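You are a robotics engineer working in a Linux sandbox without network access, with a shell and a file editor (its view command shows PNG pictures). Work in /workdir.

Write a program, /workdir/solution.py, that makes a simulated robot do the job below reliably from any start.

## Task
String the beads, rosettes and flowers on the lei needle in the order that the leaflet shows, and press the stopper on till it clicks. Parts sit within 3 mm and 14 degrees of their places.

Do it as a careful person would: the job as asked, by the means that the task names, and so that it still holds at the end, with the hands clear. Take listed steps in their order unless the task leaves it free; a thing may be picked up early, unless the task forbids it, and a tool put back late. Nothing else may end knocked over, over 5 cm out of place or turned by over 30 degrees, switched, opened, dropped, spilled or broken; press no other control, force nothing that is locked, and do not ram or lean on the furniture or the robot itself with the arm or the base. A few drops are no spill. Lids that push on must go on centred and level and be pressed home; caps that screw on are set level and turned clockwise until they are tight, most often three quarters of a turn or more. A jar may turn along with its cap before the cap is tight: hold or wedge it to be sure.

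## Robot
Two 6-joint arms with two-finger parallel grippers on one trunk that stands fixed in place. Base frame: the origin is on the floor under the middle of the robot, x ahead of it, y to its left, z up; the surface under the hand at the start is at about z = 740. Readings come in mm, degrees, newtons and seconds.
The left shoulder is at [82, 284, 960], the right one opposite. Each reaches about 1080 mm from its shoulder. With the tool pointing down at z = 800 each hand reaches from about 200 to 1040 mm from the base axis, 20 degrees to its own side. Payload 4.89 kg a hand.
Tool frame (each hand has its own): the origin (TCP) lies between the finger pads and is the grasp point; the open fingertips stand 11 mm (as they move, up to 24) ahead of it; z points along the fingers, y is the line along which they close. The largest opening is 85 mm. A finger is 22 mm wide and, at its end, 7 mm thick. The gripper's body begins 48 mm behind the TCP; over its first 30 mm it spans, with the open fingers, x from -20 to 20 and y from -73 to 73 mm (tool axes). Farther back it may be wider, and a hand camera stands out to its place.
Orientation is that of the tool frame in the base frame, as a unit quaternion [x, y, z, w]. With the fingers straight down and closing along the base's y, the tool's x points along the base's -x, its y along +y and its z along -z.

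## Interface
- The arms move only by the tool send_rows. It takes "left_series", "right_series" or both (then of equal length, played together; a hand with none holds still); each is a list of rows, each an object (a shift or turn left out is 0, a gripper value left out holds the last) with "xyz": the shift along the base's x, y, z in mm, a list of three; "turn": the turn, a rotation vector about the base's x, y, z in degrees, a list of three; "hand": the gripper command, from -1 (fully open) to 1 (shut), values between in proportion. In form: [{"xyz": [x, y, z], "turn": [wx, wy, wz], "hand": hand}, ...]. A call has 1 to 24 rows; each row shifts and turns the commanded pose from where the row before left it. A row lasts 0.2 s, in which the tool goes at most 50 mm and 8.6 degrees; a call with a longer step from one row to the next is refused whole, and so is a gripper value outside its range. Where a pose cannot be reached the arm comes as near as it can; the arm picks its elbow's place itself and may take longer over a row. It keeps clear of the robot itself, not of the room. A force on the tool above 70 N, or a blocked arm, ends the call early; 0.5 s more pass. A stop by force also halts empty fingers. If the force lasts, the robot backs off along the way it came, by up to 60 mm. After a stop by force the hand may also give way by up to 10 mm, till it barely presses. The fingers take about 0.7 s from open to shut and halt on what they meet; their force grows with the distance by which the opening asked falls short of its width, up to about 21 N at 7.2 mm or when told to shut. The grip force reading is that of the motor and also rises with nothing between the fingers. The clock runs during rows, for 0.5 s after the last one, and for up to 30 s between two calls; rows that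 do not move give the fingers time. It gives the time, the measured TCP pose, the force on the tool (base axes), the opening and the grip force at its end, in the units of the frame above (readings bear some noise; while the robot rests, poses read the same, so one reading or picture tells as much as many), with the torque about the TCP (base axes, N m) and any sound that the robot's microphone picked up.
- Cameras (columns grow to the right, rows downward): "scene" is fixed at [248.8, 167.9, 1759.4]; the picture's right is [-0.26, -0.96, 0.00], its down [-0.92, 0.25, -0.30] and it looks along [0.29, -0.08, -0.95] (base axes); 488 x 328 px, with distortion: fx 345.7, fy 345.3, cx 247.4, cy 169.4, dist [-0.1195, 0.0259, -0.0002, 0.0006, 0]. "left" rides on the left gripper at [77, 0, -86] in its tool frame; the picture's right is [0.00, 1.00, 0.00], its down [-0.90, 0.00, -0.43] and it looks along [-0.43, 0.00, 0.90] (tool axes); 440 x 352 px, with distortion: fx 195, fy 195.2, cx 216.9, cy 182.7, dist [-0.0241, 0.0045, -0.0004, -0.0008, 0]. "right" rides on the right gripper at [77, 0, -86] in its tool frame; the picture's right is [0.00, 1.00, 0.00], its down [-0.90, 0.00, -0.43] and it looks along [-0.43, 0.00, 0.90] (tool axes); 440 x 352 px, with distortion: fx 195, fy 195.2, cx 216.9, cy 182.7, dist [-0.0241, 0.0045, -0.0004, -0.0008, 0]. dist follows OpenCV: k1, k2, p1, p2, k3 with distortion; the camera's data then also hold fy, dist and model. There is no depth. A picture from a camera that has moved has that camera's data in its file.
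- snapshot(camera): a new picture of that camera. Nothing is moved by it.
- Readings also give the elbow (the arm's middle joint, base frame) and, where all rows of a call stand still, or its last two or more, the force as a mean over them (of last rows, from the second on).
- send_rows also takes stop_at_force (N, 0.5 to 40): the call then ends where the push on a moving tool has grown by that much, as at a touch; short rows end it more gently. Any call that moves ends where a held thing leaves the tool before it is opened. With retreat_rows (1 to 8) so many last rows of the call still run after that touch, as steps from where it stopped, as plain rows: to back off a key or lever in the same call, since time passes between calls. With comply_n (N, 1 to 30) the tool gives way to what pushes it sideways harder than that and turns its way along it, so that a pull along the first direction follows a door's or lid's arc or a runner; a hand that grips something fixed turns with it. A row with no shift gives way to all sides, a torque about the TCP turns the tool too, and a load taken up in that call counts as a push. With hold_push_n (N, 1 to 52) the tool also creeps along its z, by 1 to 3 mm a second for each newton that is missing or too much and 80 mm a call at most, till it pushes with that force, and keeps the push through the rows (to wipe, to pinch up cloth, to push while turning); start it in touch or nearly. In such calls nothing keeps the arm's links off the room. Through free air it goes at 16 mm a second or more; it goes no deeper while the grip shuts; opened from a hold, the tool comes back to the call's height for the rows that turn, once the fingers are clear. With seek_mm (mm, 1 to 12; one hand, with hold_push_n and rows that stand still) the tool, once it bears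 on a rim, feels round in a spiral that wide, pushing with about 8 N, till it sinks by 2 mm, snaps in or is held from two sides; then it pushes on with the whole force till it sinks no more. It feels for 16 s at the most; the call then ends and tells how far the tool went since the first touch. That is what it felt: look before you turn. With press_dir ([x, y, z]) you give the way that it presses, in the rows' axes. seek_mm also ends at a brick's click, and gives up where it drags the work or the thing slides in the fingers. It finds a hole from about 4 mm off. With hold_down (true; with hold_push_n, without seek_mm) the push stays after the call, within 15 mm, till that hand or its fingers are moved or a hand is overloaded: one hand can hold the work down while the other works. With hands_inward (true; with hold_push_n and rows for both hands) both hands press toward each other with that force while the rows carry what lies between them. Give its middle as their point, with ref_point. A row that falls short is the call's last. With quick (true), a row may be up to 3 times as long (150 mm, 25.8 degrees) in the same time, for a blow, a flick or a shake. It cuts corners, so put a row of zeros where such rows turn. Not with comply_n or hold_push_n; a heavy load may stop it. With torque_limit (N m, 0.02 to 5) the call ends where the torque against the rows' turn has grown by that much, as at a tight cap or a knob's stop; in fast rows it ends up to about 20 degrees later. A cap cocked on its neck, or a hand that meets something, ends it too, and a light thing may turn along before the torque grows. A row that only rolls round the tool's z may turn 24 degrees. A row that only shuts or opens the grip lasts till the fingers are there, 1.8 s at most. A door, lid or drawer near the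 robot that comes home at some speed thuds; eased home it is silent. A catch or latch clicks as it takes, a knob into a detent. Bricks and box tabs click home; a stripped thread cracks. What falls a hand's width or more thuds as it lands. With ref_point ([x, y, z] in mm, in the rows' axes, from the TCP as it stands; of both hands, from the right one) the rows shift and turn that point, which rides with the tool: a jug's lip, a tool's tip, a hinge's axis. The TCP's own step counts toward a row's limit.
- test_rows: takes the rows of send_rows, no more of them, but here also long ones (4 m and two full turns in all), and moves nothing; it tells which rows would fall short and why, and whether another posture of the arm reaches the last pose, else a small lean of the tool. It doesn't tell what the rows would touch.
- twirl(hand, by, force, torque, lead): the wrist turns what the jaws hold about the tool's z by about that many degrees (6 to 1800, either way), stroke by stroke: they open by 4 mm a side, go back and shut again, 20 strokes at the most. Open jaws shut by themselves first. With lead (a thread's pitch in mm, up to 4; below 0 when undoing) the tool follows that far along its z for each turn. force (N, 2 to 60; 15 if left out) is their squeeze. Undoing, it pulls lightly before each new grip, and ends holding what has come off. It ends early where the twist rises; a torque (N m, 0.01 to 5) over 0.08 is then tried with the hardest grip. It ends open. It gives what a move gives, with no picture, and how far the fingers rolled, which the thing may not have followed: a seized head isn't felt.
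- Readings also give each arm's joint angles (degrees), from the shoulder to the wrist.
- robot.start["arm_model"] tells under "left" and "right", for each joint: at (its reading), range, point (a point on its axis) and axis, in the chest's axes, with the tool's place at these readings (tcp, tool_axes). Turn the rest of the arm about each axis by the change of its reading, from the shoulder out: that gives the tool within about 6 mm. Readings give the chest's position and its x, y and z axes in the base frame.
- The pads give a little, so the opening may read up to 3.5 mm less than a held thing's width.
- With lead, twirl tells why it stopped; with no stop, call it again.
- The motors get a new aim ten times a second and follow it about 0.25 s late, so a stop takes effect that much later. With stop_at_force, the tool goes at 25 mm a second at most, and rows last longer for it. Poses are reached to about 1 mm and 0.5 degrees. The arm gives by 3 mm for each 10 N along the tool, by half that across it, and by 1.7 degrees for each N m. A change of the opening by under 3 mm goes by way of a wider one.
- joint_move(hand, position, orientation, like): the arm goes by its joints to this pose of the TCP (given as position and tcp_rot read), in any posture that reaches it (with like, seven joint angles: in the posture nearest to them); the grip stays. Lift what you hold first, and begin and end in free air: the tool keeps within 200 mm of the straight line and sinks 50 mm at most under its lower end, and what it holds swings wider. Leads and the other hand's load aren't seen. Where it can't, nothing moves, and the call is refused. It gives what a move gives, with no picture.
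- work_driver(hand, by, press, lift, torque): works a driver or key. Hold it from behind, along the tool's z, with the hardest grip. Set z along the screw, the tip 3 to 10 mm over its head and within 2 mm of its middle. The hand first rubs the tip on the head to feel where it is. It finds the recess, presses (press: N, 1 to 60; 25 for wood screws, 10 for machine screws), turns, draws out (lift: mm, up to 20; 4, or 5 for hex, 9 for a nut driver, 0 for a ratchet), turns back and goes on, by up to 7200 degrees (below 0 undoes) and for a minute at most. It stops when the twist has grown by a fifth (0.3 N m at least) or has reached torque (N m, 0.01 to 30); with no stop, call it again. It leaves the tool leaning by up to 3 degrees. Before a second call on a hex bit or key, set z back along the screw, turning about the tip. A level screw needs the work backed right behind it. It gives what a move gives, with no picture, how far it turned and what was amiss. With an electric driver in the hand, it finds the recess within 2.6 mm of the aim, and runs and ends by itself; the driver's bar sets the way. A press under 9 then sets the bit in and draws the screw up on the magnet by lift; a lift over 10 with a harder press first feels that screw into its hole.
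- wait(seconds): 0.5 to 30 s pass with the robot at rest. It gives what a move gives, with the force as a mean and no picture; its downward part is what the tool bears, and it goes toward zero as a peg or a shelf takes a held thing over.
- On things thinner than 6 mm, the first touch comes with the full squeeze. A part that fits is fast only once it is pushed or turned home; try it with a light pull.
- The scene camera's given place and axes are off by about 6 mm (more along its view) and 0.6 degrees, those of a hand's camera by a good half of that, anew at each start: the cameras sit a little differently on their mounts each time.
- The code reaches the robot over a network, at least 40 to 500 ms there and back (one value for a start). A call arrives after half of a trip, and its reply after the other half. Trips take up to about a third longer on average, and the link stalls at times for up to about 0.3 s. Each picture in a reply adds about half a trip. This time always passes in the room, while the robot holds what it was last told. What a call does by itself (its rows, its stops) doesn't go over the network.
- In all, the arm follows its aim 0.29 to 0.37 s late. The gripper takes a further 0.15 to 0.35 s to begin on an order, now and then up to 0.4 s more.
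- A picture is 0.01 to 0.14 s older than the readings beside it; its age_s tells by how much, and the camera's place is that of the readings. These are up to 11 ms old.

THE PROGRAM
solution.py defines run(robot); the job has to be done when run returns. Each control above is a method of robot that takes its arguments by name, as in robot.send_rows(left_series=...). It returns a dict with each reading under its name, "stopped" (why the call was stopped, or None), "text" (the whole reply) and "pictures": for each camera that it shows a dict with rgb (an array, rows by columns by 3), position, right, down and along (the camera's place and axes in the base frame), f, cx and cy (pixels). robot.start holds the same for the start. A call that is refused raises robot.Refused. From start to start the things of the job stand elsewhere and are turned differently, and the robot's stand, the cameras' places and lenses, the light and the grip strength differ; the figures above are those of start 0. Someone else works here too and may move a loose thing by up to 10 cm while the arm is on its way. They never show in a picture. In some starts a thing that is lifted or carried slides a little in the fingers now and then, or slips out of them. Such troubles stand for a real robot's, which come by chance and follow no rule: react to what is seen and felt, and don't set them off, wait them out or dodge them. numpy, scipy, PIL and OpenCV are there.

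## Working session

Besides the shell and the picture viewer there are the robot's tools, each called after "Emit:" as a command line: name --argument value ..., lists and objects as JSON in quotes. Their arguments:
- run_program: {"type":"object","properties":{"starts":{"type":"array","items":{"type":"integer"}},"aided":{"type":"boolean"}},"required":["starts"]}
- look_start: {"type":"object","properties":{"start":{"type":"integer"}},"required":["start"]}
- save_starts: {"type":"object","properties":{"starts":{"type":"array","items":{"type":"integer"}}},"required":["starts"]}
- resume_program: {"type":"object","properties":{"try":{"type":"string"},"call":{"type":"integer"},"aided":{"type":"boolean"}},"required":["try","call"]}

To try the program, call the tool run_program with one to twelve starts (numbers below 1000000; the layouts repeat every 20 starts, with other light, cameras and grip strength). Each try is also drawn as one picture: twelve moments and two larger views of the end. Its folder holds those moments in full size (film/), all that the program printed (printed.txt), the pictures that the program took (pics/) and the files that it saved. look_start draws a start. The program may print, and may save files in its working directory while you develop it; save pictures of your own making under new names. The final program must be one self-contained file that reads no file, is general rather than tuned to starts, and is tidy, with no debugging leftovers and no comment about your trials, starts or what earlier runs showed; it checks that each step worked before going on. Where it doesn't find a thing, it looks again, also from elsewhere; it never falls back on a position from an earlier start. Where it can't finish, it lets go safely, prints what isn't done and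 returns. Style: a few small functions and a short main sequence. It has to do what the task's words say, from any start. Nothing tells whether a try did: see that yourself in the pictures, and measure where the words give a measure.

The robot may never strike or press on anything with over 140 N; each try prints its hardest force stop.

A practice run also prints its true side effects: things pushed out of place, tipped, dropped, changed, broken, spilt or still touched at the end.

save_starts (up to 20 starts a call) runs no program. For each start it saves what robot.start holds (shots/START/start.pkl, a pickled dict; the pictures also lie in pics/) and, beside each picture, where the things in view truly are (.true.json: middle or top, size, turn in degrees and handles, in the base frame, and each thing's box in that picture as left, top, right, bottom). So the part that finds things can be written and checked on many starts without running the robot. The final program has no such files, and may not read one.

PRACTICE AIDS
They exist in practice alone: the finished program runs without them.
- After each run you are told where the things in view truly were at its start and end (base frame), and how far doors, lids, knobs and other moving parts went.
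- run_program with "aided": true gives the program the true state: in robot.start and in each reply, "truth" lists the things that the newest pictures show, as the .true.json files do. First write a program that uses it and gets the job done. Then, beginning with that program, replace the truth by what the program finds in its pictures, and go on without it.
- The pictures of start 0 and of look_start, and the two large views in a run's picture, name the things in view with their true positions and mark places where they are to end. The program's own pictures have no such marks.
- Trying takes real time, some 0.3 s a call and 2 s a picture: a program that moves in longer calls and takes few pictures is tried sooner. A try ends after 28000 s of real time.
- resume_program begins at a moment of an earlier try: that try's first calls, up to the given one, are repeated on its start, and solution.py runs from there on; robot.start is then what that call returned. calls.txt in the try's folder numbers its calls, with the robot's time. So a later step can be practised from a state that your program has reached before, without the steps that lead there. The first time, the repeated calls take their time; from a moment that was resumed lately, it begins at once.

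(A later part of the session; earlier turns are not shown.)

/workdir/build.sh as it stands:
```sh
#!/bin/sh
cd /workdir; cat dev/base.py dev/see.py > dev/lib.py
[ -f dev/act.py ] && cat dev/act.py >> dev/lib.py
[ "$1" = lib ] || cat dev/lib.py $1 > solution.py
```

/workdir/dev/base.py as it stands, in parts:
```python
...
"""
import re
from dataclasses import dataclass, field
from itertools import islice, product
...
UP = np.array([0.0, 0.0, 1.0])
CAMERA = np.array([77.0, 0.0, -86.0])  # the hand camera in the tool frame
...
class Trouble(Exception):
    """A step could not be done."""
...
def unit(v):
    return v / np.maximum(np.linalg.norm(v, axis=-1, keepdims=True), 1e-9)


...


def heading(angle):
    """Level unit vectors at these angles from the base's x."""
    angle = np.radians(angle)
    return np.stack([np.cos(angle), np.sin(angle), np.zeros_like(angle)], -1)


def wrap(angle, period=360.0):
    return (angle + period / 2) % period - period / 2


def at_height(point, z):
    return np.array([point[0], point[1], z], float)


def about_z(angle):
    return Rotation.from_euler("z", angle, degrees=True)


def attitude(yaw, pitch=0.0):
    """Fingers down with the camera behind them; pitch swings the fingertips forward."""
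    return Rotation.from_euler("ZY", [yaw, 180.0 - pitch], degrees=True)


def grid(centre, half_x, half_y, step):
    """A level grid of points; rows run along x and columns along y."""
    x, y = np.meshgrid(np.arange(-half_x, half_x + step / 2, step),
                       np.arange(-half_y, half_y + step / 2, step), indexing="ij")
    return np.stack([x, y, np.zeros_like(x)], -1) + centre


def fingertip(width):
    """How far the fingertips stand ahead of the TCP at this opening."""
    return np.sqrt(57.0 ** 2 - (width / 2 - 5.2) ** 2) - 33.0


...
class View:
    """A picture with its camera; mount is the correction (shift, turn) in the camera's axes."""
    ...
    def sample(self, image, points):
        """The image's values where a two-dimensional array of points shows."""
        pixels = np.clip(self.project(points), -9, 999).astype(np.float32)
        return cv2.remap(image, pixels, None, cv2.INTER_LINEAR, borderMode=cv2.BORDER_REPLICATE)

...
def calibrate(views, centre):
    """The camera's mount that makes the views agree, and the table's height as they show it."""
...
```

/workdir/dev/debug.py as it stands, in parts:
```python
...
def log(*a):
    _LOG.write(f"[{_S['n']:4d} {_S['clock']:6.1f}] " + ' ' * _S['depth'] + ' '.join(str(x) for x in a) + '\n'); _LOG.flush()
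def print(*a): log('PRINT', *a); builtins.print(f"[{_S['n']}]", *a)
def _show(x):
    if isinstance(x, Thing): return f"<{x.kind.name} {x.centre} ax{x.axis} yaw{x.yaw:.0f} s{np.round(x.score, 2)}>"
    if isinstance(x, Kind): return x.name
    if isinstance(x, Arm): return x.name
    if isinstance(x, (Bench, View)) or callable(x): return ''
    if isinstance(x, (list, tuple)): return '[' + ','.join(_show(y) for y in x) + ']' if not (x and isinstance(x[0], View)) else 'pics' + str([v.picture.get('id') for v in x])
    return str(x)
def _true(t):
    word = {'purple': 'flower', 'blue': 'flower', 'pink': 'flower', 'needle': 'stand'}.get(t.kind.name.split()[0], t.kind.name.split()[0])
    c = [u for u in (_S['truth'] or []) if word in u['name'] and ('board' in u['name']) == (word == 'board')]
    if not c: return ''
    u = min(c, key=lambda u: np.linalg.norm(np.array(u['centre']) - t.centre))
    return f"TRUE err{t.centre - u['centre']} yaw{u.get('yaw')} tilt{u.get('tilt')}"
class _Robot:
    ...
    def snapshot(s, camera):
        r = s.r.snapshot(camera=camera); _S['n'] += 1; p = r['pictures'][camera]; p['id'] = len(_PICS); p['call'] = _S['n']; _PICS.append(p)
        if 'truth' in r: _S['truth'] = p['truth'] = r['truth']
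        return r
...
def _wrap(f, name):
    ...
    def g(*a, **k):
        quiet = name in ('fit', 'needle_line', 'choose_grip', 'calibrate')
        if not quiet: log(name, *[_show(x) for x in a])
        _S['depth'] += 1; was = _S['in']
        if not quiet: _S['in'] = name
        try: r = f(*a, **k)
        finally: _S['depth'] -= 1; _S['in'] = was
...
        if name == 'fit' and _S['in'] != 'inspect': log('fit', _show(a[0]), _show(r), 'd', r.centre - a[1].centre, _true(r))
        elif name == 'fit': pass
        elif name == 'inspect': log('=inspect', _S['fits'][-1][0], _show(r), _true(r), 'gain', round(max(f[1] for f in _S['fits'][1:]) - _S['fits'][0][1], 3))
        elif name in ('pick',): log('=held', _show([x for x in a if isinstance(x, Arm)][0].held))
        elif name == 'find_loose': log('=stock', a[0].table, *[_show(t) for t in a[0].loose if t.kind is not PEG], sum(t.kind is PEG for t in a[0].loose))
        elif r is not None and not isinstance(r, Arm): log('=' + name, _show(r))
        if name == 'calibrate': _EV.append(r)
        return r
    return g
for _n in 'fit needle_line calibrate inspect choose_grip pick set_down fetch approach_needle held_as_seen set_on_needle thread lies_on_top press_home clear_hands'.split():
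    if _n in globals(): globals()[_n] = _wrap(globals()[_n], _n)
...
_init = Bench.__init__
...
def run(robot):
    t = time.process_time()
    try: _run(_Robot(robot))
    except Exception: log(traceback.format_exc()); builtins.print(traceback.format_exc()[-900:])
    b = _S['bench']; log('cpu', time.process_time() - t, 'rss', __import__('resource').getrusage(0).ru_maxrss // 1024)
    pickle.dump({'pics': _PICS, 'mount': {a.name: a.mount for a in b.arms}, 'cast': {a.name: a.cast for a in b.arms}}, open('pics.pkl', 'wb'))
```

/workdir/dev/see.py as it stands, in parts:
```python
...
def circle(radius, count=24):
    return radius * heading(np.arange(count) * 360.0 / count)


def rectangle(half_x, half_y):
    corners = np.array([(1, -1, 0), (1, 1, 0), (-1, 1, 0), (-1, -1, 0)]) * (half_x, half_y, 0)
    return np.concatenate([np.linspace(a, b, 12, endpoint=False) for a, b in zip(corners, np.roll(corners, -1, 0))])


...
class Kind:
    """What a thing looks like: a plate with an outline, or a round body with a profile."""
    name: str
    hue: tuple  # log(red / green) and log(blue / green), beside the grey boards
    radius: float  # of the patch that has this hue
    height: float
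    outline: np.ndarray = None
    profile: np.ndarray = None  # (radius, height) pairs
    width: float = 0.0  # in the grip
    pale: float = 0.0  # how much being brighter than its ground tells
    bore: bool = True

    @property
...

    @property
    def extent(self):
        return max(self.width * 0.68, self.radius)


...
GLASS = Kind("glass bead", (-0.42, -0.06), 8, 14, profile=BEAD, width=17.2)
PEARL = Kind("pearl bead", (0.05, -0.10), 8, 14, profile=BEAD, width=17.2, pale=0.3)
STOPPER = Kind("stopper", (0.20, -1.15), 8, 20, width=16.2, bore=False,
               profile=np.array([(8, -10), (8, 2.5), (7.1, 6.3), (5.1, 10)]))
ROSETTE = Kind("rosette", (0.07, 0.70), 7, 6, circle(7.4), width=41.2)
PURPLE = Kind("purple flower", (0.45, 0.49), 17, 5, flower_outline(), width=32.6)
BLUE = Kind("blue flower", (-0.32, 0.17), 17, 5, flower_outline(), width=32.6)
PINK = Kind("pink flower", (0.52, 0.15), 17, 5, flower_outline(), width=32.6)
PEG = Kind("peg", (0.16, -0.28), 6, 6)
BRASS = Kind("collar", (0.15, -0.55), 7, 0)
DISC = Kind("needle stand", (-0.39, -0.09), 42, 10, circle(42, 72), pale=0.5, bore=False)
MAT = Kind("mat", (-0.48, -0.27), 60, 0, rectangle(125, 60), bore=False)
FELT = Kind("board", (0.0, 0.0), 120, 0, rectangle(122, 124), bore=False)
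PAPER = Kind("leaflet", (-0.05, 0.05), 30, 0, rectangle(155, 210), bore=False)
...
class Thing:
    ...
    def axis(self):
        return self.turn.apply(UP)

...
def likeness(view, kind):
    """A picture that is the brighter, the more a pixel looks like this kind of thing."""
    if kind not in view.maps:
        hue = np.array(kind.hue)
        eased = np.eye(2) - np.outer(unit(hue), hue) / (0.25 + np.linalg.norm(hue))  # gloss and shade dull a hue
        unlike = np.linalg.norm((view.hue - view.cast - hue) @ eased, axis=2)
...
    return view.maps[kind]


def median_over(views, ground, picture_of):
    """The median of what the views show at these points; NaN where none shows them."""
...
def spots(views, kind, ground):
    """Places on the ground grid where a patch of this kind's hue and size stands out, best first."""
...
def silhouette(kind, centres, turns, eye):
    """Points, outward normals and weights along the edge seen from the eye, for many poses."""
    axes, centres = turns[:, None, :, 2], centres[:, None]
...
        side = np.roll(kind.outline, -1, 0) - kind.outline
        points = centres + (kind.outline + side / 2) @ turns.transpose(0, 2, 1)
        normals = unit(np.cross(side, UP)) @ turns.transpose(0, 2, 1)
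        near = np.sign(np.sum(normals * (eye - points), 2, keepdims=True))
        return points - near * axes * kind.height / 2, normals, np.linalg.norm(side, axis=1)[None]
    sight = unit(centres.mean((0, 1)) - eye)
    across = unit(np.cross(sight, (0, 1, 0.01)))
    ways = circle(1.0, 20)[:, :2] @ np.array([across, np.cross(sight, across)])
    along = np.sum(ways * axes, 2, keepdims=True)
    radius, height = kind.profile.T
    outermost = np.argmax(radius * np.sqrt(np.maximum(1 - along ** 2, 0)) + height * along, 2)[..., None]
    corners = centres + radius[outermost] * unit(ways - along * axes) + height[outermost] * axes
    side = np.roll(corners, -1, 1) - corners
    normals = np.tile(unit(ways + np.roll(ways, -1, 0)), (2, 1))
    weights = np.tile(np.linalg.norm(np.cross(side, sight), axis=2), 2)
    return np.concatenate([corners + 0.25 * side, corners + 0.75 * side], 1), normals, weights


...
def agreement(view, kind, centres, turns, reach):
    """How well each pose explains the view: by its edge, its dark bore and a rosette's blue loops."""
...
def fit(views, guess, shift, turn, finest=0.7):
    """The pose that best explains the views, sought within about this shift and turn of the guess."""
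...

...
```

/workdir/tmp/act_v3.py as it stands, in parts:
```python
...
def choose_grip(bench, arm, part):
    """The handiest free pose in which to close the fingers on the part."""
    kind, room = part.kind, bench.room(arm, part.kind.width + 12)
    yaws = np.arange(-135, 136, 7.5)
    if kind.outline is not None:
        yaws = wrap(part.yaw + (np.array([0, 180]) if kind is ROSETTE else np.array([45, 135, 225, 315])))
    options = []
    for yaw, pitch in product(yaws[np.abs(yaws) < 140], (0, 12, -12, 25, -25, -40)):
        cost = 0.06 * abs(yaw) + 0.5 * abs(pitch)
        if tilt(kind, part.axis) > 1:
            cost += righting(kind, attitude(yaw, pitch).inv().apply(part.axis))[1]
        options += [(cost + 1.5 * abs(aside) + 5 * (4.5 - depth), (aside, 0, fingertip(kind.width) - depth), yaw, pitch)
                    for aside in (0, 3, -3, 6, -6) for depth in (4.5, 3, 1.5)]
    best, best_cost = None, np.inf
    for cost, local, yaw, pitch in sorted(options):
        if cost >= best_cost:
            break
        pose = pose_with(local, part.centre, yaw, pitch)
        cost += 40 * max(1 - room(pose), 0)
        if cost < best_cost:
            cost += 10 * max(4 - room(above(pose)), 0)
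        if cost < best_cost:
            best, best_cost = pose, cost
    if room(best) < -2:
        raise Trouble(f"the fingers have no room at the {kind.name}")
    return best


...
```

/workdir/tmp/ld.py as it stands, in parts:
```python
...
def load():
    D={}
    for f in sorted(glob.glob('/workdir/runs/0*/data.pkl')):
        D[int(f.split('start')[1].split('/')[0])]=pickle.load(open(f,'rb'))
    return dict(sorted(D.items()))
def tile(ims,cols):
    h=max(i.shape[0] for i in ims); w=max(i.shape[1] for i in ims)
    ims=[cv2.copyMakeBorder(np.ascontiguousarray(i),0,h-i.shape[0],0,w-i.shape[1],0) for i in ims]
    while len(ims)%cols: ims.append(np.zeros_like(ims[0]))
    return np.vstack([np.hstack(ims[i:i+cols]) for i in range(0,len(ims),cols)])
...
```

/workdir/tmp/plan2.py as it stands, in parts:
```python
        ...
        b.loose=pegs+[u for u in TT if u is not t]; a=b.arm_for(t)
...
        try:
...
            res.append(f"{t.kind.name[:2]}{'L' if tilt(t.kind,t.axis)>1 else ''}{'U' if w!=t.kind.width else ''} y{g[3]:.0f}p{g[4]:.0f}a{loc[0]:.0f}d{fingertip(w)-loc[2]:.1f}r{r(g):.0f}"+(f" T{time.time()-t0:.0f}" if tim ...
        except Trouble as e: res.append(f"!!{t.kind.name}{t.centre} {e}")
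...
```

```bash
cd /workdir && cp dev/act.py tmp/act_v3.py && cat > dev/act.py <<'E'


# ---------------------------------------------------------------- arms

def hand_boxes(opening, shut_to=None, held=None):
    """Boxes (low corner, high corner) in the tool frame round the hand, its closing fingers and its load."""
    shut_to = opening if shut_to is None else shut_to
    tip, inner, outer = fingertip(shut_to), shut_to / 2, opening / 2
    finger = np.array([[(-11, inner, tip - 12), (11, outer + 7.5, tip)],
                       [(-11, inner, tip - 36), (11, outer + 15, tip - 12)]])
    boxes = [*finger, *np.sort(finger * (1, -1, 1), axis=1),
             [(-20, -min(outer + 34, 75), -40), (20, min(outer + 34, 75), tip - 36)],
             [(-21, -74, -80), (21, 74, -35)],
             [(-45, -60, -170), (45, 60, -78)],
             [(-65, -65, -310), (65, 65, -170)],
             [(30, -24, -140), (112, 24, -70)]]
    if held:
        size = held.kind.extent * np.sqrt(np.maximum(1 - held.axis ** 2, 0)) + held.kind.height / 2 * np.abs(held.axis)
        boxes.append([held.centre - size, held.centre + size])
    return np.array(boxes)


def gaps(points, boxes):
    """The distance of each point from the nearest box; below 0 inside it."""
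    beyond = np.maximum(boxes[:, :1] - points, points - boxes[:, 1:])
    return np.min(np.linalg.norm(np.maximum(beyond, 0), axis=2) + np.minimum(beyond.max(2), 0), axis=0)


def pose_with(local, at, yaw, pitch=0.0):
    """The pose (x, y, z, yaw, pitch) that puts this point of the tool frame at that place."""
    return np.r_[at - attitude(yaw, pitch).apply(local), yaw, pitch]


def shifted(pose, by):
    return pose + np.r_[by, 0, 0]


def backed_off(pose, by=32.0):
    return shifted(pose, -by * attitude(*pose[3:]).apply(UP))


def cut_short(reply):
    return bool(reply["stopped"]) or "out of reach" in reply["text"]


class Arm:
    """One arm: its readings, the pose that it was last told, its camera and what it holds."""

    def __init__(self, robot, name):
        self.robot, self.name, self.side = robot, name, 1 if name == "left" else -1
        self.base = np.array([60.0, 420.0 * self.side, 960.0])
        self.reply, self.mount, self.cast = robot.start, np.zeros(6), np.array([0.0, 0.05])
        self.aim, self.opening, self.held, self.clicked = self.pose, 85.0, None, False

    @property
    def position(self):
        return np.array(self.reply[f"{self.name}_position"], float)

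    @property
    def turn(self):
        return Rotation.from_quat(self.reply[f"{self.name}_tcp_rot"])

    @property
    def width(self):
        return self.reply[f"{self.name}_grip_width"]

    @property
    def pose(self):
        _, across, fingers = self.turn.as_matrix().T
        yaw = np.degrees(np.arctan2(-across[0], across[1]))
        return np.r_[self.position, yaw, np.degrees(np.arctan2(fingers @ heading(yaw), -fingers[2]))]

    def reach_left(self, pose):
        """How much farther the arm could stretch or fold in this pose."""
        fingers = attitude(*pose[3:]).apply(UP)
        wrist = pose[:3] - 242 * fingers - self.base
        link = 100 * unit(np.array([-fingers[2], fingers[:2] @ unit(wrist[:2])]))
        span = np.hypot(np.sqrt(max(wrist[:2] @ wrist[:2] - 131 ** 2, 0)) - link[0], wrist[2] - link[1])
        return min(814 - span, span - 140)

    def rows_to(self, pose, step=45.0):
        change = pose - self.aim
        count = int(np.ceil(max(np.linalg.norm(change[:3]) / step, np.linalg.norm(change[3:]) / 8.4, 0.1)))
        turns = [attitude(*between[3:]) for between in np.linspace(self.aim, pose, count + 1)]
        self.aim = pose
        return [{"xyz": (change[:3] / count).tolist(), "turn": (after * before.inv()).as_rotvec(degrees=True).tolist()}
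                for before, after in zip(turns, turns[1:])]

    def hand_row(self, opening):
        self.opening = min(opening, 85.0)
        return {"hand": 1 - 2 * self.opening / 85}

    def send(self, rows, **options):
        """Plays the rows; False if the arm was stopped or fell short."""
        for first in range(0, len(rows), 24):
            self.reply = self.robot.send_rows(**{f"{self.name}_series": rows[first:first + 24]}, **options)
            self.clicked |= bool(re.search(r"heard:.*\bsnap\b", self.reply["text"]))
            if cut_short(self.reply):
                self.aim = self.pose
            if self.held and self.width < 6:
                kind, self.held = self.held.kind, None
                self.grip(30.0)
                raise Trouble(f"the {kind.name} has slipped out of the fingers")
            if cut_short(self.reply):
                return False
        return True

    def move(self, pose, step=45.0, **options):
        return self.send(self.rows_to(pose, step) + [{}], **options)

    def grip(self, opening):
        self.send([self.hand_row(opening), {}])

    def release(self):
        self.held = None
        self.grip(self.width + 12)

    def trim(self, within):
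        """Takes out what the readings still show of a miss."""
        for _ in range(4):
            miss = self.aim[:3] - self.position
            twist = (attitude(*self.aim[3:]) * self.turn.inv()).as_rotvec(degrees=True)
            if np.linalg.norm(miss[:2]) < within and abs(miss[2]) < 1 and np.linalg.norm(twist) < 1:
                return
            self.send([{"xyz": np.clip(miss, -20, 20).tolist(), "turn": np.clip(twist, -4, 4).tolist()}, {}])

    def look(self):
        return View(self.robot.snapshot(camera=self.name)["pictures"][self.name], self.mount, self.width, self.cast)

    def to_base(self, thing):
        return Thing(thing.kind, self.position + self.turn.apply(thing.centre), self.turn * thing.turn)

    def to_tool(self, thing):
        return Thing(thing.kind, self.turn.inv().apply(thing.centre - self.position), self.turn.inv() * thing.turn)


def move_both(left, right, poses):
    """Moves both arms at once with open hands."""
    series = [left.rows_to(poses[0]), right.rows_to(poses[1])]
    count = max(map(len, series)) + 1
    for arm, rows in zip((left, right), series):
        rows[0].update(arm.hand_row(85.0))
        rows += [{}] * (count - len(rows))
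    for first in range(0, count, 24):
        left.reply = right.reply = left.robot.send_rows(left_series=series[0][first:first + 24],
                                                        right_series=series[1][first:first + 24])
        if cut_short(left.reply):
            left.aim, right.aim = left.pose, right.pose
            return


# ---------------------------------------------------------------- the bench

STRAND = [(GLASS, 0), (ROSETTE, -90), (PURPLE, -90), (PEARL, 0), (ROSETTE, -45), (BLUE, -45),
          (GLASS, 0), (ROSETTE, 0), (PINK, 0), (PEARL, 0), (ROSETTE, 45), (PURPLE, 45),
          (GLASS, 0), (STOPPER, 0)]  # the leaflet's order from the bottom up, each with its yaw
COLLAR, TIP = 29.0, 156.0  # the needle's free length begins and ends so far above the table
HIGH_LOOKS = [(10, 170, 280, 0, 25), (60, 170, 210, 0, 0), (70, 330, 210, 0, -5),
              (-50, 330, 210, 20, -25), (-70, 200, 220, 0, -15)]  # poses of the left hand from the mat
LOW_LOOKS = [(-10, 230, 130, -50, -20), (-40, 290, 140, -85, 10), (-40, 250, 150, -20, 20), (-30, 200, 130, 60, 0)]
LATTICE = np.array(list(product((0, 0.5, 1), repeat=3)))


class Bench:
    """The table as the hand cameras show it, and the ways across it."""

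    def __init__(self, robot):
        self.arms = [Arm(robot, "left"), Arm(robot, "right")]
        self.table, self.middle, self.stand = 740.0, None, None
        self.plates, self.loose, self.strung = [], [], []
        self.false_spots, self.failed_grips = [], []

    @property
    def tip(self):
        return at_height(self.stand.centre, self.table + TIP)

    @property
    def stack_top(self):
        return self.table + COLLAR + sum(kind.height for kind in self.strung)

    def look_with_both(self, poses, origin, attempt=0):
        """Each arm's views from these poses, mirrored for the right one; each attempt stands elsewhere."""
        views, origin = [[], []], origin + (-45 * (attempt % 3), 0, 25 * (attempt % 2))
        for pose in poses:
            move_both(*self.arms, [shifted(np.multiply(pose, (1, side, 1, side, 1)), origin) for side in (1, -1)])
            for arm, own in zip(self.arms, views):
                own.append(arm.look())
        return views

    def find_mat(self):
        ground = grid(np.array([700.0, 0.0, self.table]), 400, 500, 5)
        for pose in ((520, 200, 310, 0, 0), (440, 330, 380, 0, 10), (600, 150, 330, 0, -10)):
            green = [(view.sample(view.hue, ground)[..., 0] < -0.25) & (view.sample(view.unhidden, ground) > 0.99)
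                     for view in sum(self.look_with_both([pose], self.table * UP), [])]
            cover = cv2.blur(np.float32(np.any(green, axis=0)), (25, 51))
            if cover.max() > 0.55:
                return ground[cover > 0.95 * cover.max()].mean(0)
        raise Trouble("the needle stand's mat is not in sight")

    def first_look(self, attempt):
        """Finds the kit, each camera's mount and colour cast, the table's height and all the parts."""
        self.middle, levels = self.find_mat(), []
        views = self.look_with_both(LOW_LOOKS + HIGH_LOOKS, self.middle, attempt)
        for arm, own in zip(self.arms, views):
            felt = grid(self.middle + (0, 203 * arm.side, 10), 100, 100, 5)
            arm.mount, level = calibrate(own, at_height(felt.mean((0, 1)), self.table))
            arm.cast = np.nanmedian(median_over(own, felt, lambda view: view.sample(view.hue, felt)), (0, 1))
            levels.append(level)
            for view in own:
                view.cast = arm.cast
        self.table = self.middle[2] = np.mean(levels)
        self.find_furnishings(views[0][len(LOW_LOOKS):] + views[1][len(LOW_LOOKS):])
        self.find_loose(sum(views, []))

    def look_again(self, attempt):
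        views = sum(self.look_with_both(HIGH_LOOKS, self.middle, attempt), [])
        self.find_furnishings(views)
        self.find_loose(views)

    def find_stand(self, views):
        """Places the stand by the rim of its foot, wherever it is near the mat."""
        places = grid(self.middle + 11 * UP, 160, 200, 5).reshape(-1, 3)
        level = np.tile(np.eye(3), (len(places), 1, 1))
        guess = places[np.argmax(sum(agreement(view, DISC, places, level, 4) for view in views))]
        stand = fit(views, Thing(DISC, guess), (6, 6, 0), (0, 0, 0))
        if np.sort(stand.score)[-2] < 0.25:
            raise Trouble("the needle stand is not in sight")
        self.stand = stand

    def find_furnishings(self, views):
        """Places the stand, and the leaflet, the mat and the boards with their half sizes."""
        self.find_stand(views)
        leaning = Thing(PAPER, self.middle + (252, 0, 134), Rotation.from_euler("y", -60, degrees=True))
        self.plates = [(fit(views, leaning, (30, 150, 0), (0, 0, 8), 2), (158, 216, 3)),
                       (fit(views, Thing(MAT, self.middle + 3 * UP), (30, 20, 0), (0, 0, 8), 2), (125, 60, 0))]
        for side in (1, -1):
            board = fit(views, Thing(FELT, self.middle + (0, 203 * side, 10)), (50, 50, 0), (0, 0, 10), 2)
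            self.plates.append((board, (126, 128.5, 0)))

    def find_loose(self, views):
        """Places the pegs and as many parts of each kind as are still to be strung."""
        self.loose, wanted = [], [kind for kind, _ in STRAND[len(self.strung):]] + 14 * [PEG]
        for kind in dict.fromkeys(wanted):
            ground = grid(self.middle + (20 if kind.flat else 12) * UP, 300, 520, 2)
            found = [thing for thing in spots(views, kind, ground) if self.plausible(thing)]
            found.sort(key=lambda thing: sum(distance(thing.centre, place) < 15 for place in self.false_spots))
            self.loose += found[:wanted.count(kind)]

    def plausible(self, thing):
        """Whether a spot is clear enough, and neither a print on the leaflet nor on the needle."""
        leaflet = self.plates[0][0]
        _, along, out = leaflet.turn.apply(at_height(thing.centre, self.table) - leaflet.centre, inverse=True)
        printed = out < 2 and abs(along) < 215 - 0.6 * out
        clear = thing.score > (0.04 if thing.kind is PEG else 0.02)
        return clear and not printed and distance(thing.centre[:2], self.tip[:2]) > 25

    def obstacles(self):
        """Balls (x, y, z, radius) that stand for the needle, its stand and load, loose things and plates' edges."""
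        foot = at_height(self.tip, self.table)
        balls = [(*foot + z * UP, 7) for z in np.arange(20, TIP + 1, 4)]
        balls += [(*foot + point + 12 * UP, 4) for point in np.vstack([circle(39, 36), circle(28, 18), circle(15, 9)])]
        balls += [(*at_height(foot + point, z), 5) for point in circle(25, 16)
                  for z in np.arange(self.stack_top, self.table + COLLAR + 14, -9)]
        balls += [(*thing.centre, thing.kind.extent) for thing in self.loose]
        balls += [(*plate.centre + point, 0) for plate, (x, y, _) in self.plates
                  for point in plate.turn.apply(rectangle(x, y))]
        return np.array(balls)

    def room(self, arm, boxes):
        """A function that tells how far a pose keeps these boxes from everything, and from the end of the reach."""
        balls = self.obstacles()
        skin = (boxes[:, :1] + LATTICE * (boxes[:, 1:] - boxes[:, :1])).reshape(-1, 3)

        def room_at(pose):
            turn = attitude(*pose[3:]).as_matrix()
            points = pose[:3] + skin @ turn.T
            free = [arm.reach_left(pose), points[:, 2].min() - self.table,
                    np.min(gaps((balls[:, :3] - pose[:3]) @ turn, boxes) - balls[:, 3])]
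            for plate, (x, y, z) in self.plates:
                slab = np.array([[(-x, -y, -80), (x, y, z)]])
                free.append(gaps((points - plate.centre) @ plate.turn.as_matrix(), slab).min())
            return min(free)
        return room_at

    def go(self, arm, goal, opening=None):
        """Takes the hand to the goal by the lowest way that is free."""
        opening = arm.opening if opening is None else opening
        room = self.room(arm, hand_boxes(max(opening, arm.width), arm.width if arm.held else 0, arm.held))
        ends = [(end[:3], room(end)) for end in (arm.aim, goal)]

        def lifted(pose, height, back):
            return shifted(pose, max(height - pose[2], 0) * UP + back * unit(at_height(arm.base - pose[:3], 0)))

        def shortfall(route):
            poses = np.vstack([np.linspace(a, b, 2 + int(distance(a, b) / 12)) for a, b in zip([arm.aim] + route, route)])
            return max(min(10, *(free + 0.15 * distance(pose[:3], end) for end, free in ends)) - room(pose)
                       for pose in poses)

        routes = [[goal]] + [[lifted(arm.aim, self.table + height, back), lifted(goal, self.table + height, back), goal]
                             for height in (100, 205, 250) for back in (0, 30, 70)]
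        route = next((route for route in routes if shortfall(route) < 1), None) or min(routes, key=shortfall)
        rows = [row for pose in route for row in arm.rows_to(pose, 30.0 if arm.held else 45.0) + [{}]]
        rows[0].update(arm.hand_row(opening))
        if not arm.send(rows):
            raise Trouble(f"the {arm.name} hand was held up on its way")

    def park(self, arm):
        goal = np.array([self.middle[0] - 110, 400 * arm.side, self.table + 230, 0, 0])
        if distance(goal, arm.aim) > 20:
            self.go(arm, goal)

    def arm_for(self, thing):
        """The arm that best reaches both the thing and the needle; the other one makes way."""
        over_needle = np.r_[self.tip + 44 * UP, 0, 0]
        other, arm = sorted(self.arms, key=lambda arm: min(arm.reach_left(over_needle), 20) - distance(thing.centre, arm.base))
        self.park(other)
        return arm


# ---------------------------------------------------------------- fetching a part

PITCHES = np.arange(-60, 31, 5)
PITCHED = np.array([attitude(0, pitch).as_matrix() for pitch in PITCHES])
SLANT = 25  # at this pitch the needle passes beside the gripper's body, so a part can be taken right down


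def tilt(kind, axis):
    """The angle by which a part with this axis is off standing; only the stopper has a right way up."""
    return np.degrees(np.arccos(np.clip(axis[..., 2] if kind is STOPPER else np.abs(axis[..., 2]), -1, 1)))


def righting(kind, axis):
    """The pitch that best stands up a part with this axis in the tool frame, and how awkward that is."""
    cost = tilt(kind, PITCHED @ axis) + 0.2 * np.abs(PITCHES)
    return PITCHES[np.argmin(cost)], cost.min()


def viewpoints(bench, arm, point):
    """Free poses from which the hand's camera sees the point, each from as new a side as is handy."""
    room, balls = bench.room(arm, hand_boxes(85, 0)), bench.obstacles()
    offsets, options, taken = balls[:, :3] - point, [], []
    for yaw, pitch, ahead, aside in product(range(-120, 121, 30), (0, 20, 40), (0.03, 0.42), (0, 0.56, -0.56)):
        sight = np.array([-ahead, aside, 1])
        back = -attitude(yaw, pitch).apply(unit(sight))
        along = offsets @ back
        clear = (np.linalg.norm(offsets - along[:, None] * back, axis=1) - balls[:, 3])[along > 14].min(initial=12)
        for depth in (130, 155, 190, 240):
            if room(pose := pose_with(CAMERA + depth * sight, point, yaw, pitch)) > 10:
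                options.append((0.6 * depth + 0.25 * abs(yaw) + 0.8 * pitch - 8 * clear, pose, back))
                break

    def cost(option):
        alike = [max(55 - np.degrees(np.arccos(min(option[2] @ back, 1))), 0) for back in taken]
        return option[0] + 0.2 * abs(option[1][3] - arm.aim[3]) + 0.04 * np.sum(np.square(alike))

    while options:
        options.sort(key=cost)
        _, pose, back = options.pop(0)
        taken.append(back)
        yield pose
    raise Trouble("there is no way to look closely at a part")


def inspect(bench, arm, guess):
    """Looks closely at a part from three sides, or six if it does not stand, and gives its pose."""
    poses, kind, views = viewpoints(bench, arm, guess.centre), guess.kind, []
    for _ in range(2):
        for pose in islice(poses, 3):
            bench.go(arm, pose, 85.0)
            views.append(arm.look())
        standing = fit(views, Thing(kind, guess.centre), (6, 6, 9), (0, 0, 120 * kind.flat))
        part = max((fit(views, standing, (3, 3, 3), (25, 25, 25) if kind.flat else (150, 150, 150)) for _ in range(3)),
                   key=lambda part: part.score.sum())
        if part.score.mean() < standing.score.mean() + 0.035 or tilt(kind, part.axis) < 10:
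            part = standing
            break
    if np.sort(part.score)[1] < 0.28:
        bench.false_spots.append(guess.centre)
        raise Trouble(f"the {kind.name} is not where it was")
    return part


def grip_options(bench, part):
    """Ways to grip the part, handiest first: how awkward each is, the part's width across it, and the pose."""
    kind, options = part.kind, []
    yaws = [(yaw, 2 * kind.extent if kind.flat else kind.width) for yaw in np.arange(-135, 136, 7.5)]
    if kind.flat:
        yaws += [(wrap(part.yaw + angle), kind.width) for angle in ((0, 180) if kind is ROSETTE else (45, 135, 225, 315))]
    for (yaw, width), pitch in product(yaws, (0, 10, -10, SLANT, -25, -40)):
        cost = 0.06 * abs(yaw) + 0.5 * abs(pitch) + 70 * (width != kind.width) + 999 * (abs(yaw) > 140)
        cost += sum(50 for place, failed in bench.failed_grips if distance(place, part.centre) < 12 and abs(failed - yaw) < 30)
        if tilt(kind, part.axis) > 1:
            cost += (1 + 2 * kind.flat) * righting(kind, attitude(yaw, pitch).inv().apply(part.axis))[1]
        elif pitch == SLANT and bench.tip[2] - bench.stack_top > 80:
            cost -= 45
        deepest = 4.5 + 0.1 * abs(pitch) * kind.flat
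        options += [(cost + 1.5 * abs(aside) + 5 * (deepest - depth), width, (aside, 0, fingertip(width) - depth), yaw, pitch)
                    for aside in (0, 3, -3, 6, -6) for depth in np.arange(deepest, 1.4, -1.5)]
    for cost, width, local, yaw, pitch in sorted(options):
        yield cost, width, pose_with(local, part.centre, yaw, pitch)


def choose_grip(bench, arm, part):
    """The handiest free pose in which to close the fingers on the part, and the part's width there."""
    best, least, rooms = None, np.inf, {}
    for cost, width, pose in grip_options(bench, part):
        if cost >= least:
            break
        if width not in rooms:
            boxes = hand_boxes(width + 12, width)
            rooms[width] = bench.room(arm, boxes), bench.room(arm, boxes + [(-3, -3, 0), (3, 3, 0)])
        room, spare_room = rooms[width]
        cost += 40 * max(1 - room(pose), 0)
        if cost < least and room(pose) > -2:
            cost += 5 * max(1 - spare_room(pose), 0) + 10 * max(4 - room(backed_off(pose)), 0)
            if cost < least:
                best, least = (pose, width), cost
    if best is None:
        raise Trouble(f"the fingers have no room at the {part.kind.name}")
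    return best


def pick(bench, arm, part):
    """Grips the part and lifts it; True if it is held so that it can be threaded."""
    kind, (pose, width) = part.kind, choose_grip(bench, arm, part)
    bench.go(arm, backed_off(pose), width + 12)
    arm.move(backed_off(pose, 14), 10)
    arm.trim(0.8)
    if not is_still_there(arm.look(), part, 3):
        raise Trouble(f"the {kind.name} has moved")
    bench.failed_grips.append((part.centre, pose[3]))
    if not arm.move(pose, 3, stop_at_force=4):
        if distance(arm.position, pose[:3]) > 3:
            raise Trouble(f"the fingers met something beside the {kind.name}")
        arm.move(backed_off(arm.aim, 1))
    arm.grip(0.0)
    arm.held = arm.to_tool(part)
    arm.held.centre[1] = 0
    arm.move(shifted(arm.aim, 14 * UP), 5)
    arm.move(shifted(backed_off(pose), 8 * UP), 12)
    bench.failed_grips.pop()
    if kind.flat and part.centre[2] > bench.table + 18:
        bench.loose.append(Thing(PEG, at_height(part.centre, bench.table + 14)))
    return tilt(kind, part.axis) < 1 and width == kind.width and abs(arm.width - width) < 3


def set_down(bench, arm):
    """Stands the held part, as upright as the wrist allows, on a free place of the table."""
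    held, balls = arm.held, bench.obstacles()[:, :3]
    pitch = righting(held.kind, held.axis)[0]
    yaw = 90 * arm.side * (pitch < -20)
    room = bench.room(arm, hand_boxes(arm.width + 12, arm.width, held))
    near_side = np.array([bench.middle[0] - 215, 0.5 * bench.middle[1] + 110 * arm.side, bench.table])
    place = max(grid(near_side, 30, 90, 30).reshape(-1, 3),
                key=lambda place: min(distance(balls, place).min(), 90) + room(pose_with(held.centre, place + 80 * UP, yaw, pitch)))
    pose = pose_with(held.centre, place + (held.kind.height / 2 - 3) * UP, yaw, pitch)
    bench.go(arm, shifted(pose, 45 * UP))
    arm.move(shifted(pose, 20 * UP), 5, stop_at_force=4)
    if not arm.move(pose, 1.2, stop_at_force=2.5):
        arm.move(shifted(arm.aim, 0.7 * UP))
    bench.loose.insert(0, Thing(held.kind, at_height(arm.to_base(held).centre, bench.table + held.kind.height / 2)))
    arm.release()
    arm.move(shifted(arm.aim, 45 * UP), 15)


def fetch(bench, kind):
    """Gets a part of this kind into a hand, upright; one that lies badly is first stood on a free place."""
    for _ in range(5):
        guess = next((thing for thing in bench.loose if thing.kind is kind), None)
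        if guess is None:
            raise Trouble(f"no {kind.name} is in sight")
        arm = bench.arm_for(guess)
        part = inspect(bench, arm, guess)
        bench.loose = [thing for thing in bench.loose
                       if thing is not guess and distance(thing.centre[:2], part.centre[:2]) > 8]
        if pick(bench, arm, part):
            return arm
        set_down(bench, arm)
    raise Trouble(f"the {kind.name} does not stand up")


# ---------------------------------------------------------------- threading

POKES = [(0, 0), (0, 0), (1.5, 0), (-1.5, 0), (0, 1.5), (0, -1.5), (3, 0), (-3, 0)]  # along the tool's x and y


def over_needle(bench, arm, gap, yaw, pitch, offset=(0, 0)):
    """The pose in which the held part's underside is so far above the needle's tip."""
    centre = bench.tip + about_z(yaw).apply((*offset, arm.held.kind.height / 2 + gap))
    return pose_with(arm.held.centre, centre, yaw, pitch)


def approach_needle(bench, arm, yaw, pitch):
    """Measures the stand from both sides, brings the held part over the tip and gives the view from there."""
    for _ in range(4):
        sides, views = [over_needle(bench, arm, 22, yaw, 0, (25, aside)) for aside in (45, -45)], []
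        for pose in sorted(sides, key=lambda pose: distance(pose, arm.aim)):
            while arm.reach_left(pose) < 5:
                pose = shifted(pose, 5 * unit(at_height(arm.base - pose[:3], 0)))
            bench.go(arm, pose)
            views.append(arm.look())
        bench.find_stand(views)
        bench.go(arm, over_needle(bench, arm, 16, yaw, pitch))
        if is_still_there(view := arm.look(), bench.stand, 4):
            return view
    raise Trouble("the needle stand does not stay in its place")


def held_as_seen(arm, view):
    """The held part, moved to where the view shows it if it has clearly slid in the fingers."""
    held = arm.to_base(arm.held)
    seen = fit([view], held, (5, 5, 0), (0, 0, 0))
    slide = np.linalg.norm(np.cross(seen.centre - held.centre, unit(view.eye - held.centre)))
    if seen.score[0] < 0.2 or slide > 6.5 or abs(arm.width - held.kind.width) > 3:
        raise Trouble(f"the {held.kind.name} has shifted too far in the fingers")
    return arm.to_tool(seen) if slide > 2.2 else arm.held


def set_on_needle(bench, arm, part_yaw):
    """Feels the held part's hole onto the tip, with the part turned as it is to lie."""
    kind, yaw, pitch = arm.held.kind, -5.0 * arm.side, righting(arm.held.kind, arm.held.axis)[0]
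    if kind.flat:
        yaw += wrap(arm.pose[3] + part_yaw - arm.to_base(arm.held).yaw - yaw, 180 if kind is ROSETTE else 90)
    held_as_seen(arm, approach_needle(bench, arm, yaw, pitch))
    for poke in POKES:
        if arm.move(over_needle(bench, arm, 6, yaw, pitch, poke), 3, stop_at_force=3.5):
            arm.trim(0.4)
            if arm.move(over_needle(bench, arm, -6 if kind is STOPPER else -13, yaw, pitch, poke), 1, stop_at_force=3.5):
                return
        higher = bench.tip[2] + kind.height / 2 - arm.to_base(arm.held).centre[2]  # as the touch tells
        if abs(higher) > 2:
            arm.held.centre += arm.turn.apply(np.clip(higher, -7, 7) * UP, inverse=True)
        arm.move(np.r_[at_height(arm.aim, over_needle(bench, arm, 10, yaw, pitch)[2]), arm.aim[3:]], 5)
        arm.held = held_as_seen(arm, arm.look())
    raise Trouble(f"the {kind.name} does not go onto the needle")


def depth_left(bench, arm):
    """How far the hand may sink before it nears the stack, or the needle's tip nears the gripper's body."""
    held, fingers = arm.to_base(arm.held), arm.turn.apply(UP)
    corners = arm.position + arm.turn.apply([(x, 0, fingertip(arm.width)) for x in (11, -11)])
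    lowest = min(corners[:, 2].min(), held.centre[2] - held.kind.height / 2)
    tip_room = (74 if arm.aim[4] > SLANT - 3 else 36) + (bench.tip - arm.position) @ fingers
    return min(lowest - bench.stack_top - 3, tip_room / -fingers[2])


def lies_on_top(bench, arm, kind):
    """Whether, seen from above, this part hides what lay uppermost on the needle."""
    bench.go(arm, np.r_[bench.tip + 44 * UP, arm.aim[3], 0])
    view, ring = arm.look(), at_height(bench.tip, bench.stack_top - 1) + circle(5.0)
    hue = np.median(view.sample(view.hue, ring[None])[0], axis=0) - view.cast
    return distance(hue, kind.hue) < distance(hue, (bench.strung[-1] if bench.strung else BRASS).hue)


def leave_needle(bench, arm):
    arm.move(np.r_[at_height(arm.aim, max(arm.aim[2], bench.tip[2] + 44)), arm.aim[3:]], 20)


def thread(bench, arm, part_yaw):
    """Takes the held part down the needle as far as the hand can go, lets go and checks the result."""
    kind = arm.held.kind
    set_on_needle(bench, arm, part_yaw)
    if kind is STOPPER:
        arm.move(shifted(arm.aim, -10 * UP), 0.6, stop_at_force=20)
    else:
        arm.move(shifted(arm.aim, -depth_left(bench, arm) * UP), 5, stop_at_force=6)
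    arm.release()
    leave_needle(bench, arm)
    if not lies_on_top(bench, arm, kind):
        raise Trouble(f"the {kind.name} does not show on the needle")


def press_home(bench, attempt):
    """Presses on the stopper with shut fingers, unless it has clicked already."""
    if any(arm.clicked for arm in bench.arms):
        return
    arm, force = bench.arm_for(bench.stand), 26 + 7 * attempt
    pose = pose_with(fingertip(0) * UP, bench.tip + 26 * UP, 0)
    bench.go(arm, pose, 0.0)
    arm.trim(0.5)
    arm.move(shifted(pose, -(19 + 0.3 * force) * UP), 1.4, stop_at_force=force)
    arm.move(pose, 10)
    if not arm.clicked:
        raise Trouble("the stopper has not clicked")


# ---------------------------------------------------------------- the job

def clear_hands(bench):
    """Backs the hands off, sets down what they hold and parks them."""
    for arm in bench.arms:
        if distance(arm.position[:2], bench.tip[:2]) < 20:
            leave_needle(bench, arm)
        elif arm.position[2] < bench.table + 50:
            arm.move(backed_off(arm.aim), 10)
        if arm.held:
            set_down(bench, arm)
        bench.park(arm)


def add_to_strand(bench, kind, yaw, attempt):
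    """Gets one part onto the needle; after a mishap, begins with a fresh look at everything."""
    if attempt:
        clear_hands(bench)
        bench.look_again(attempt - 1)
        if lies_on_top(bench, bench.arm_for(bench.stand), kind):
            return
    thread(bench, fetch(bench, kind), yaw)


def persist(tries, step, *arguments):
    """Repeats a step until it works; the step is told the number of the attempt."""
    for attempt in range(tries - 1):
        try:
            return step(*arguments, attempt)
        except Trouble as trouble:
            print(f"Trying again: {trouble}.")
    return step(*arguments, tries - 1)


def run(robot):
    bench = Bench(robot)
    try:
        persist(3, bench.first_look)
        for kind, yaw in STRAND:
            persist(8, add_to_strand, bench, kind, yaw)
            bench.strung.append(kind)
        persist(3, press_home, bench)
    except (Trouble, robot.Refused) as trouble:
        print(f"Not done: {trouble}; {len(bench.strung)} of {len(STRAND)} parts are on the needle.")
    try:
        if bench.stand:
            persist(3, lambda attempt: clear_hands(bench))
    except (Trouble, robot.Refused) as trouble:
        print(f"The hands are not parked: {trouble}.")
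E
python3 - <<'E'
def rep(a,b,cnt=1):
    global s
    assert s.count(a)>=1,a
    s=s.replace(a,b,cnt)
s=open('dev/base.py').read()
rep("from dataclasses import","import re\nfrom dataclasses import")
rep("def heading(","def distance(a, b):\n    return np.linalg.norm(np.subtract(a, b), axis=-1)\n\n\ndef heading(")
open('dev/base.py','w').write(s)
s=open('dev/see.py').read()
rep('''    @property
    def extent(self):''','''    @property
    def flat(self):
        return self.outline is not None

    @property
    def extent(self):''')
rep("view.maps[kind] = np.float32(kind.pale * view.light - unlike)","view.maps = {kind: np.float32(kind.pale * view.light - unlike)}")
rep("    if kind.outline is not None:\n        side","    if kind.flat:\n        side")
i=s.index("def needle_line")
s=s[:i]+'''def is_still_there(view, thing, within):
    again = fit([view], thing, (within, within, 0), (0, 0, 0))
    return again.score[0] > 0.25 and distance(again.centre, thing.centre) < within
'''
open('dev/see.py','w').write(s)
s=open('dev/debug.py').read()
rep("if name == 'fit': _S['fits'].append((a[0], r, a[1]))","if name == 'fit': _S['fits'] = _S['fits'][-3:] + [(_show(a[0]), r.score.mean())]")
rep("log('=inspect', _show(_S['fits'][-1][0]), _show(r), _true(r))","log('=inspect', _S['fits'][-1][0], _show(r), _true(r), 'gain', round(max(f[1] for f in _S['fits'][1:]) - _S['fits'][0][1], 3))")
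rep("('follow_held', 'pick')","('pick',)")
rep("name == 'take_stock'","name == 'find_loose'")
rep("Bench.take_stock = _wrap(Bench.take_stock, 'take_stock')","Bench.find_loose = _wrap(Bench.find_loose, 'find_loose')")
rep("find_needle follow_held","approach_needle held_as_seen")
rep("'cpu', time.process_time() - t)","'cpu', time.process_time() - t, 'rss', __import__('resource').getrusage(0).ru_maxrss // 1024)")
rep("if isinstance(x, (Bench, View)) or callable(x): return ''","if isinstance(x, (Bench, View)) or callable(x): return ''")
open('dev/debug.py','w').write(s)
E
./build.sh dev/debug.py; cd tmp; sed -i 's/b.take_stock(\[VV\[.left.\],VV\[.right.\]\])/b.find_furnishings(VV["left"][-5:]+VV["right"][-5:]); b.find_loose(VV["left"]+VV["right"])/' plan.py
python3 - <<'E'
s=open('plan2.py').read()
i=s.index("        try:"); 
s=s[:i]+'''        b.loose=[u for u in b.loose if distance(u.centre[:2],t.centre[:2])>8]; t0=time.time()
        try:
            g,w=choose_grip(b,a,t); r=b.room(a,hand_boxes(w+12,w)); loc=attitude(*g[3:]).inv().apply(t.centre-g[:3])
            res.append(f"{t.kind.name[:2]}{'L' if tilt(t.kind,t.axis)>1 else ''}{'U' if w!=t.kind.width else ''} y{g[3]:.0f}p{g[4]:.0f}a{loc[0]:.0f}d{fingertip(w)-loc[2]:.1f}r{r(g):.0f}"+(f" T{time.time()-t0:.0f}" if time.time()-t0>2 else ''))
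        except Trouble as e: res.append(f"!!{t.kind.name}{t.centre} {e}")
    print(s,' '.join(res),flush=True)
'''
open('plan2.py','w').write(s)
E
timeout 570 python3 plan2.py 20 22 23 27 28 31
```

```text
20 gl y0p25a6d4.5r1 ro y-73p25a3d7.0r2 pu y-11p25a6d7.0r3 pe y0p25a6d3.0r2 ro y-22p25a3d7.0r2 bl y40p25a6d7.0r3 gl y0p25a-0d1.5r2 ro y29p25a3d7.0r2 pi y1p25a6d7.0r3 pe y0p25a6d3.0r2 ro y80p25a3d7.0r2 pu y-38p25a6d7.0r3 glL y-90p10a0d4.5r2 st y0p25a3d4.5r3
22 glL y8p25a6d4.5r2 ro y-73p25a3d7.0r2 pu y-15p25a6d7.0r3 pe y0p25a6d3.0r2 ro y-22p25a3d7.0r2 bl y36p25a6d7.0r3 gl y82p25a0d4.5r1 ro y29p25a3d7.0r2 pi y-3p25a6d7.0r3 pe y0p25a6d3.0r2 ro y80p25a3d7.0r2 pu y-42p25a6d7.0r3 gl y-82p25a6d3.0r2 stL y15p0a0d4.5r5
23 gl y22p25a6d3.0r1 ro y-73p25a3d7.0r2 pu y-11p25a6d7.0r3 pe y45p25a6d3.0r1 ro y-22p25a3d7.0r2 bl y40p25a6d7.0r3 gl y0p25a6d3.0r2 ro y29p25a3d7.0r2 pi y1p25a6d7.0r3 peL y8p-10a0d4.5r2 ro y80p25a3d7.0r2 pu y-38p25a6d7.0r3 gl y-82p25a0d4.5r1 st y0p25a3d4.5r3
27 gl y0p25a6d3.0r2 ro y-73p25a3d7.0r2 pu y-11p25a6d7.0r3 peL y0p0a6d4.5r2 T3 ro y-22p25a3d7.0r2 bl y40p25a6d7.0r3 gl y0p0a-6d4.5r2 ro y29p25a3d7.0r2 pi y1p25a6d7.0r3 pe y68p25a6d3.0r2 ro y80p25a3d7.0r2 pu y-38p25a6d7.0r3 gl y-15p25a6d3.0r2 st y0p25a3d4.5r3
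28 gl y-90p25a0d3.0r2 ro y-73p25a3d7.0r2 pu y-11p25a6d7.0r3 pe y0p25a3d1.5r2 ro y-22p25a3d7.0r2 bl y40p25a6d7.0r3 gl y0p25a6d3.0r2 ro y29p25a3d7.0r2 pi y1p25a6d7.0r3 pe y0p25a6d3.0r2 ro y80p25a3d7.0r2 pu y-38p25a6d7.0r3 glL y-8p0a-6d4.5r4 st y-60p25a3d4.5r3
31 glL y-75p0a6d4.5r2 ro y-73p25a3d7.0r2 pu y-11p25a6d7.0r3 pe y0p25a6d3.0r2 ro y-22p25a3d7.0r2 bl y40p25a6d7.0r3 gl y-98p25a3d3.0r1 ro y29p25a3d7.0r2 pi y1p25a6d7.0r3 pe y-52p25a6d3.0r2 ro y80p25a3d7.0r2 pu y-38p25a6d7.0r3 gl y0p25a6d3.0r2 st y0p25a3d4.5r3
```

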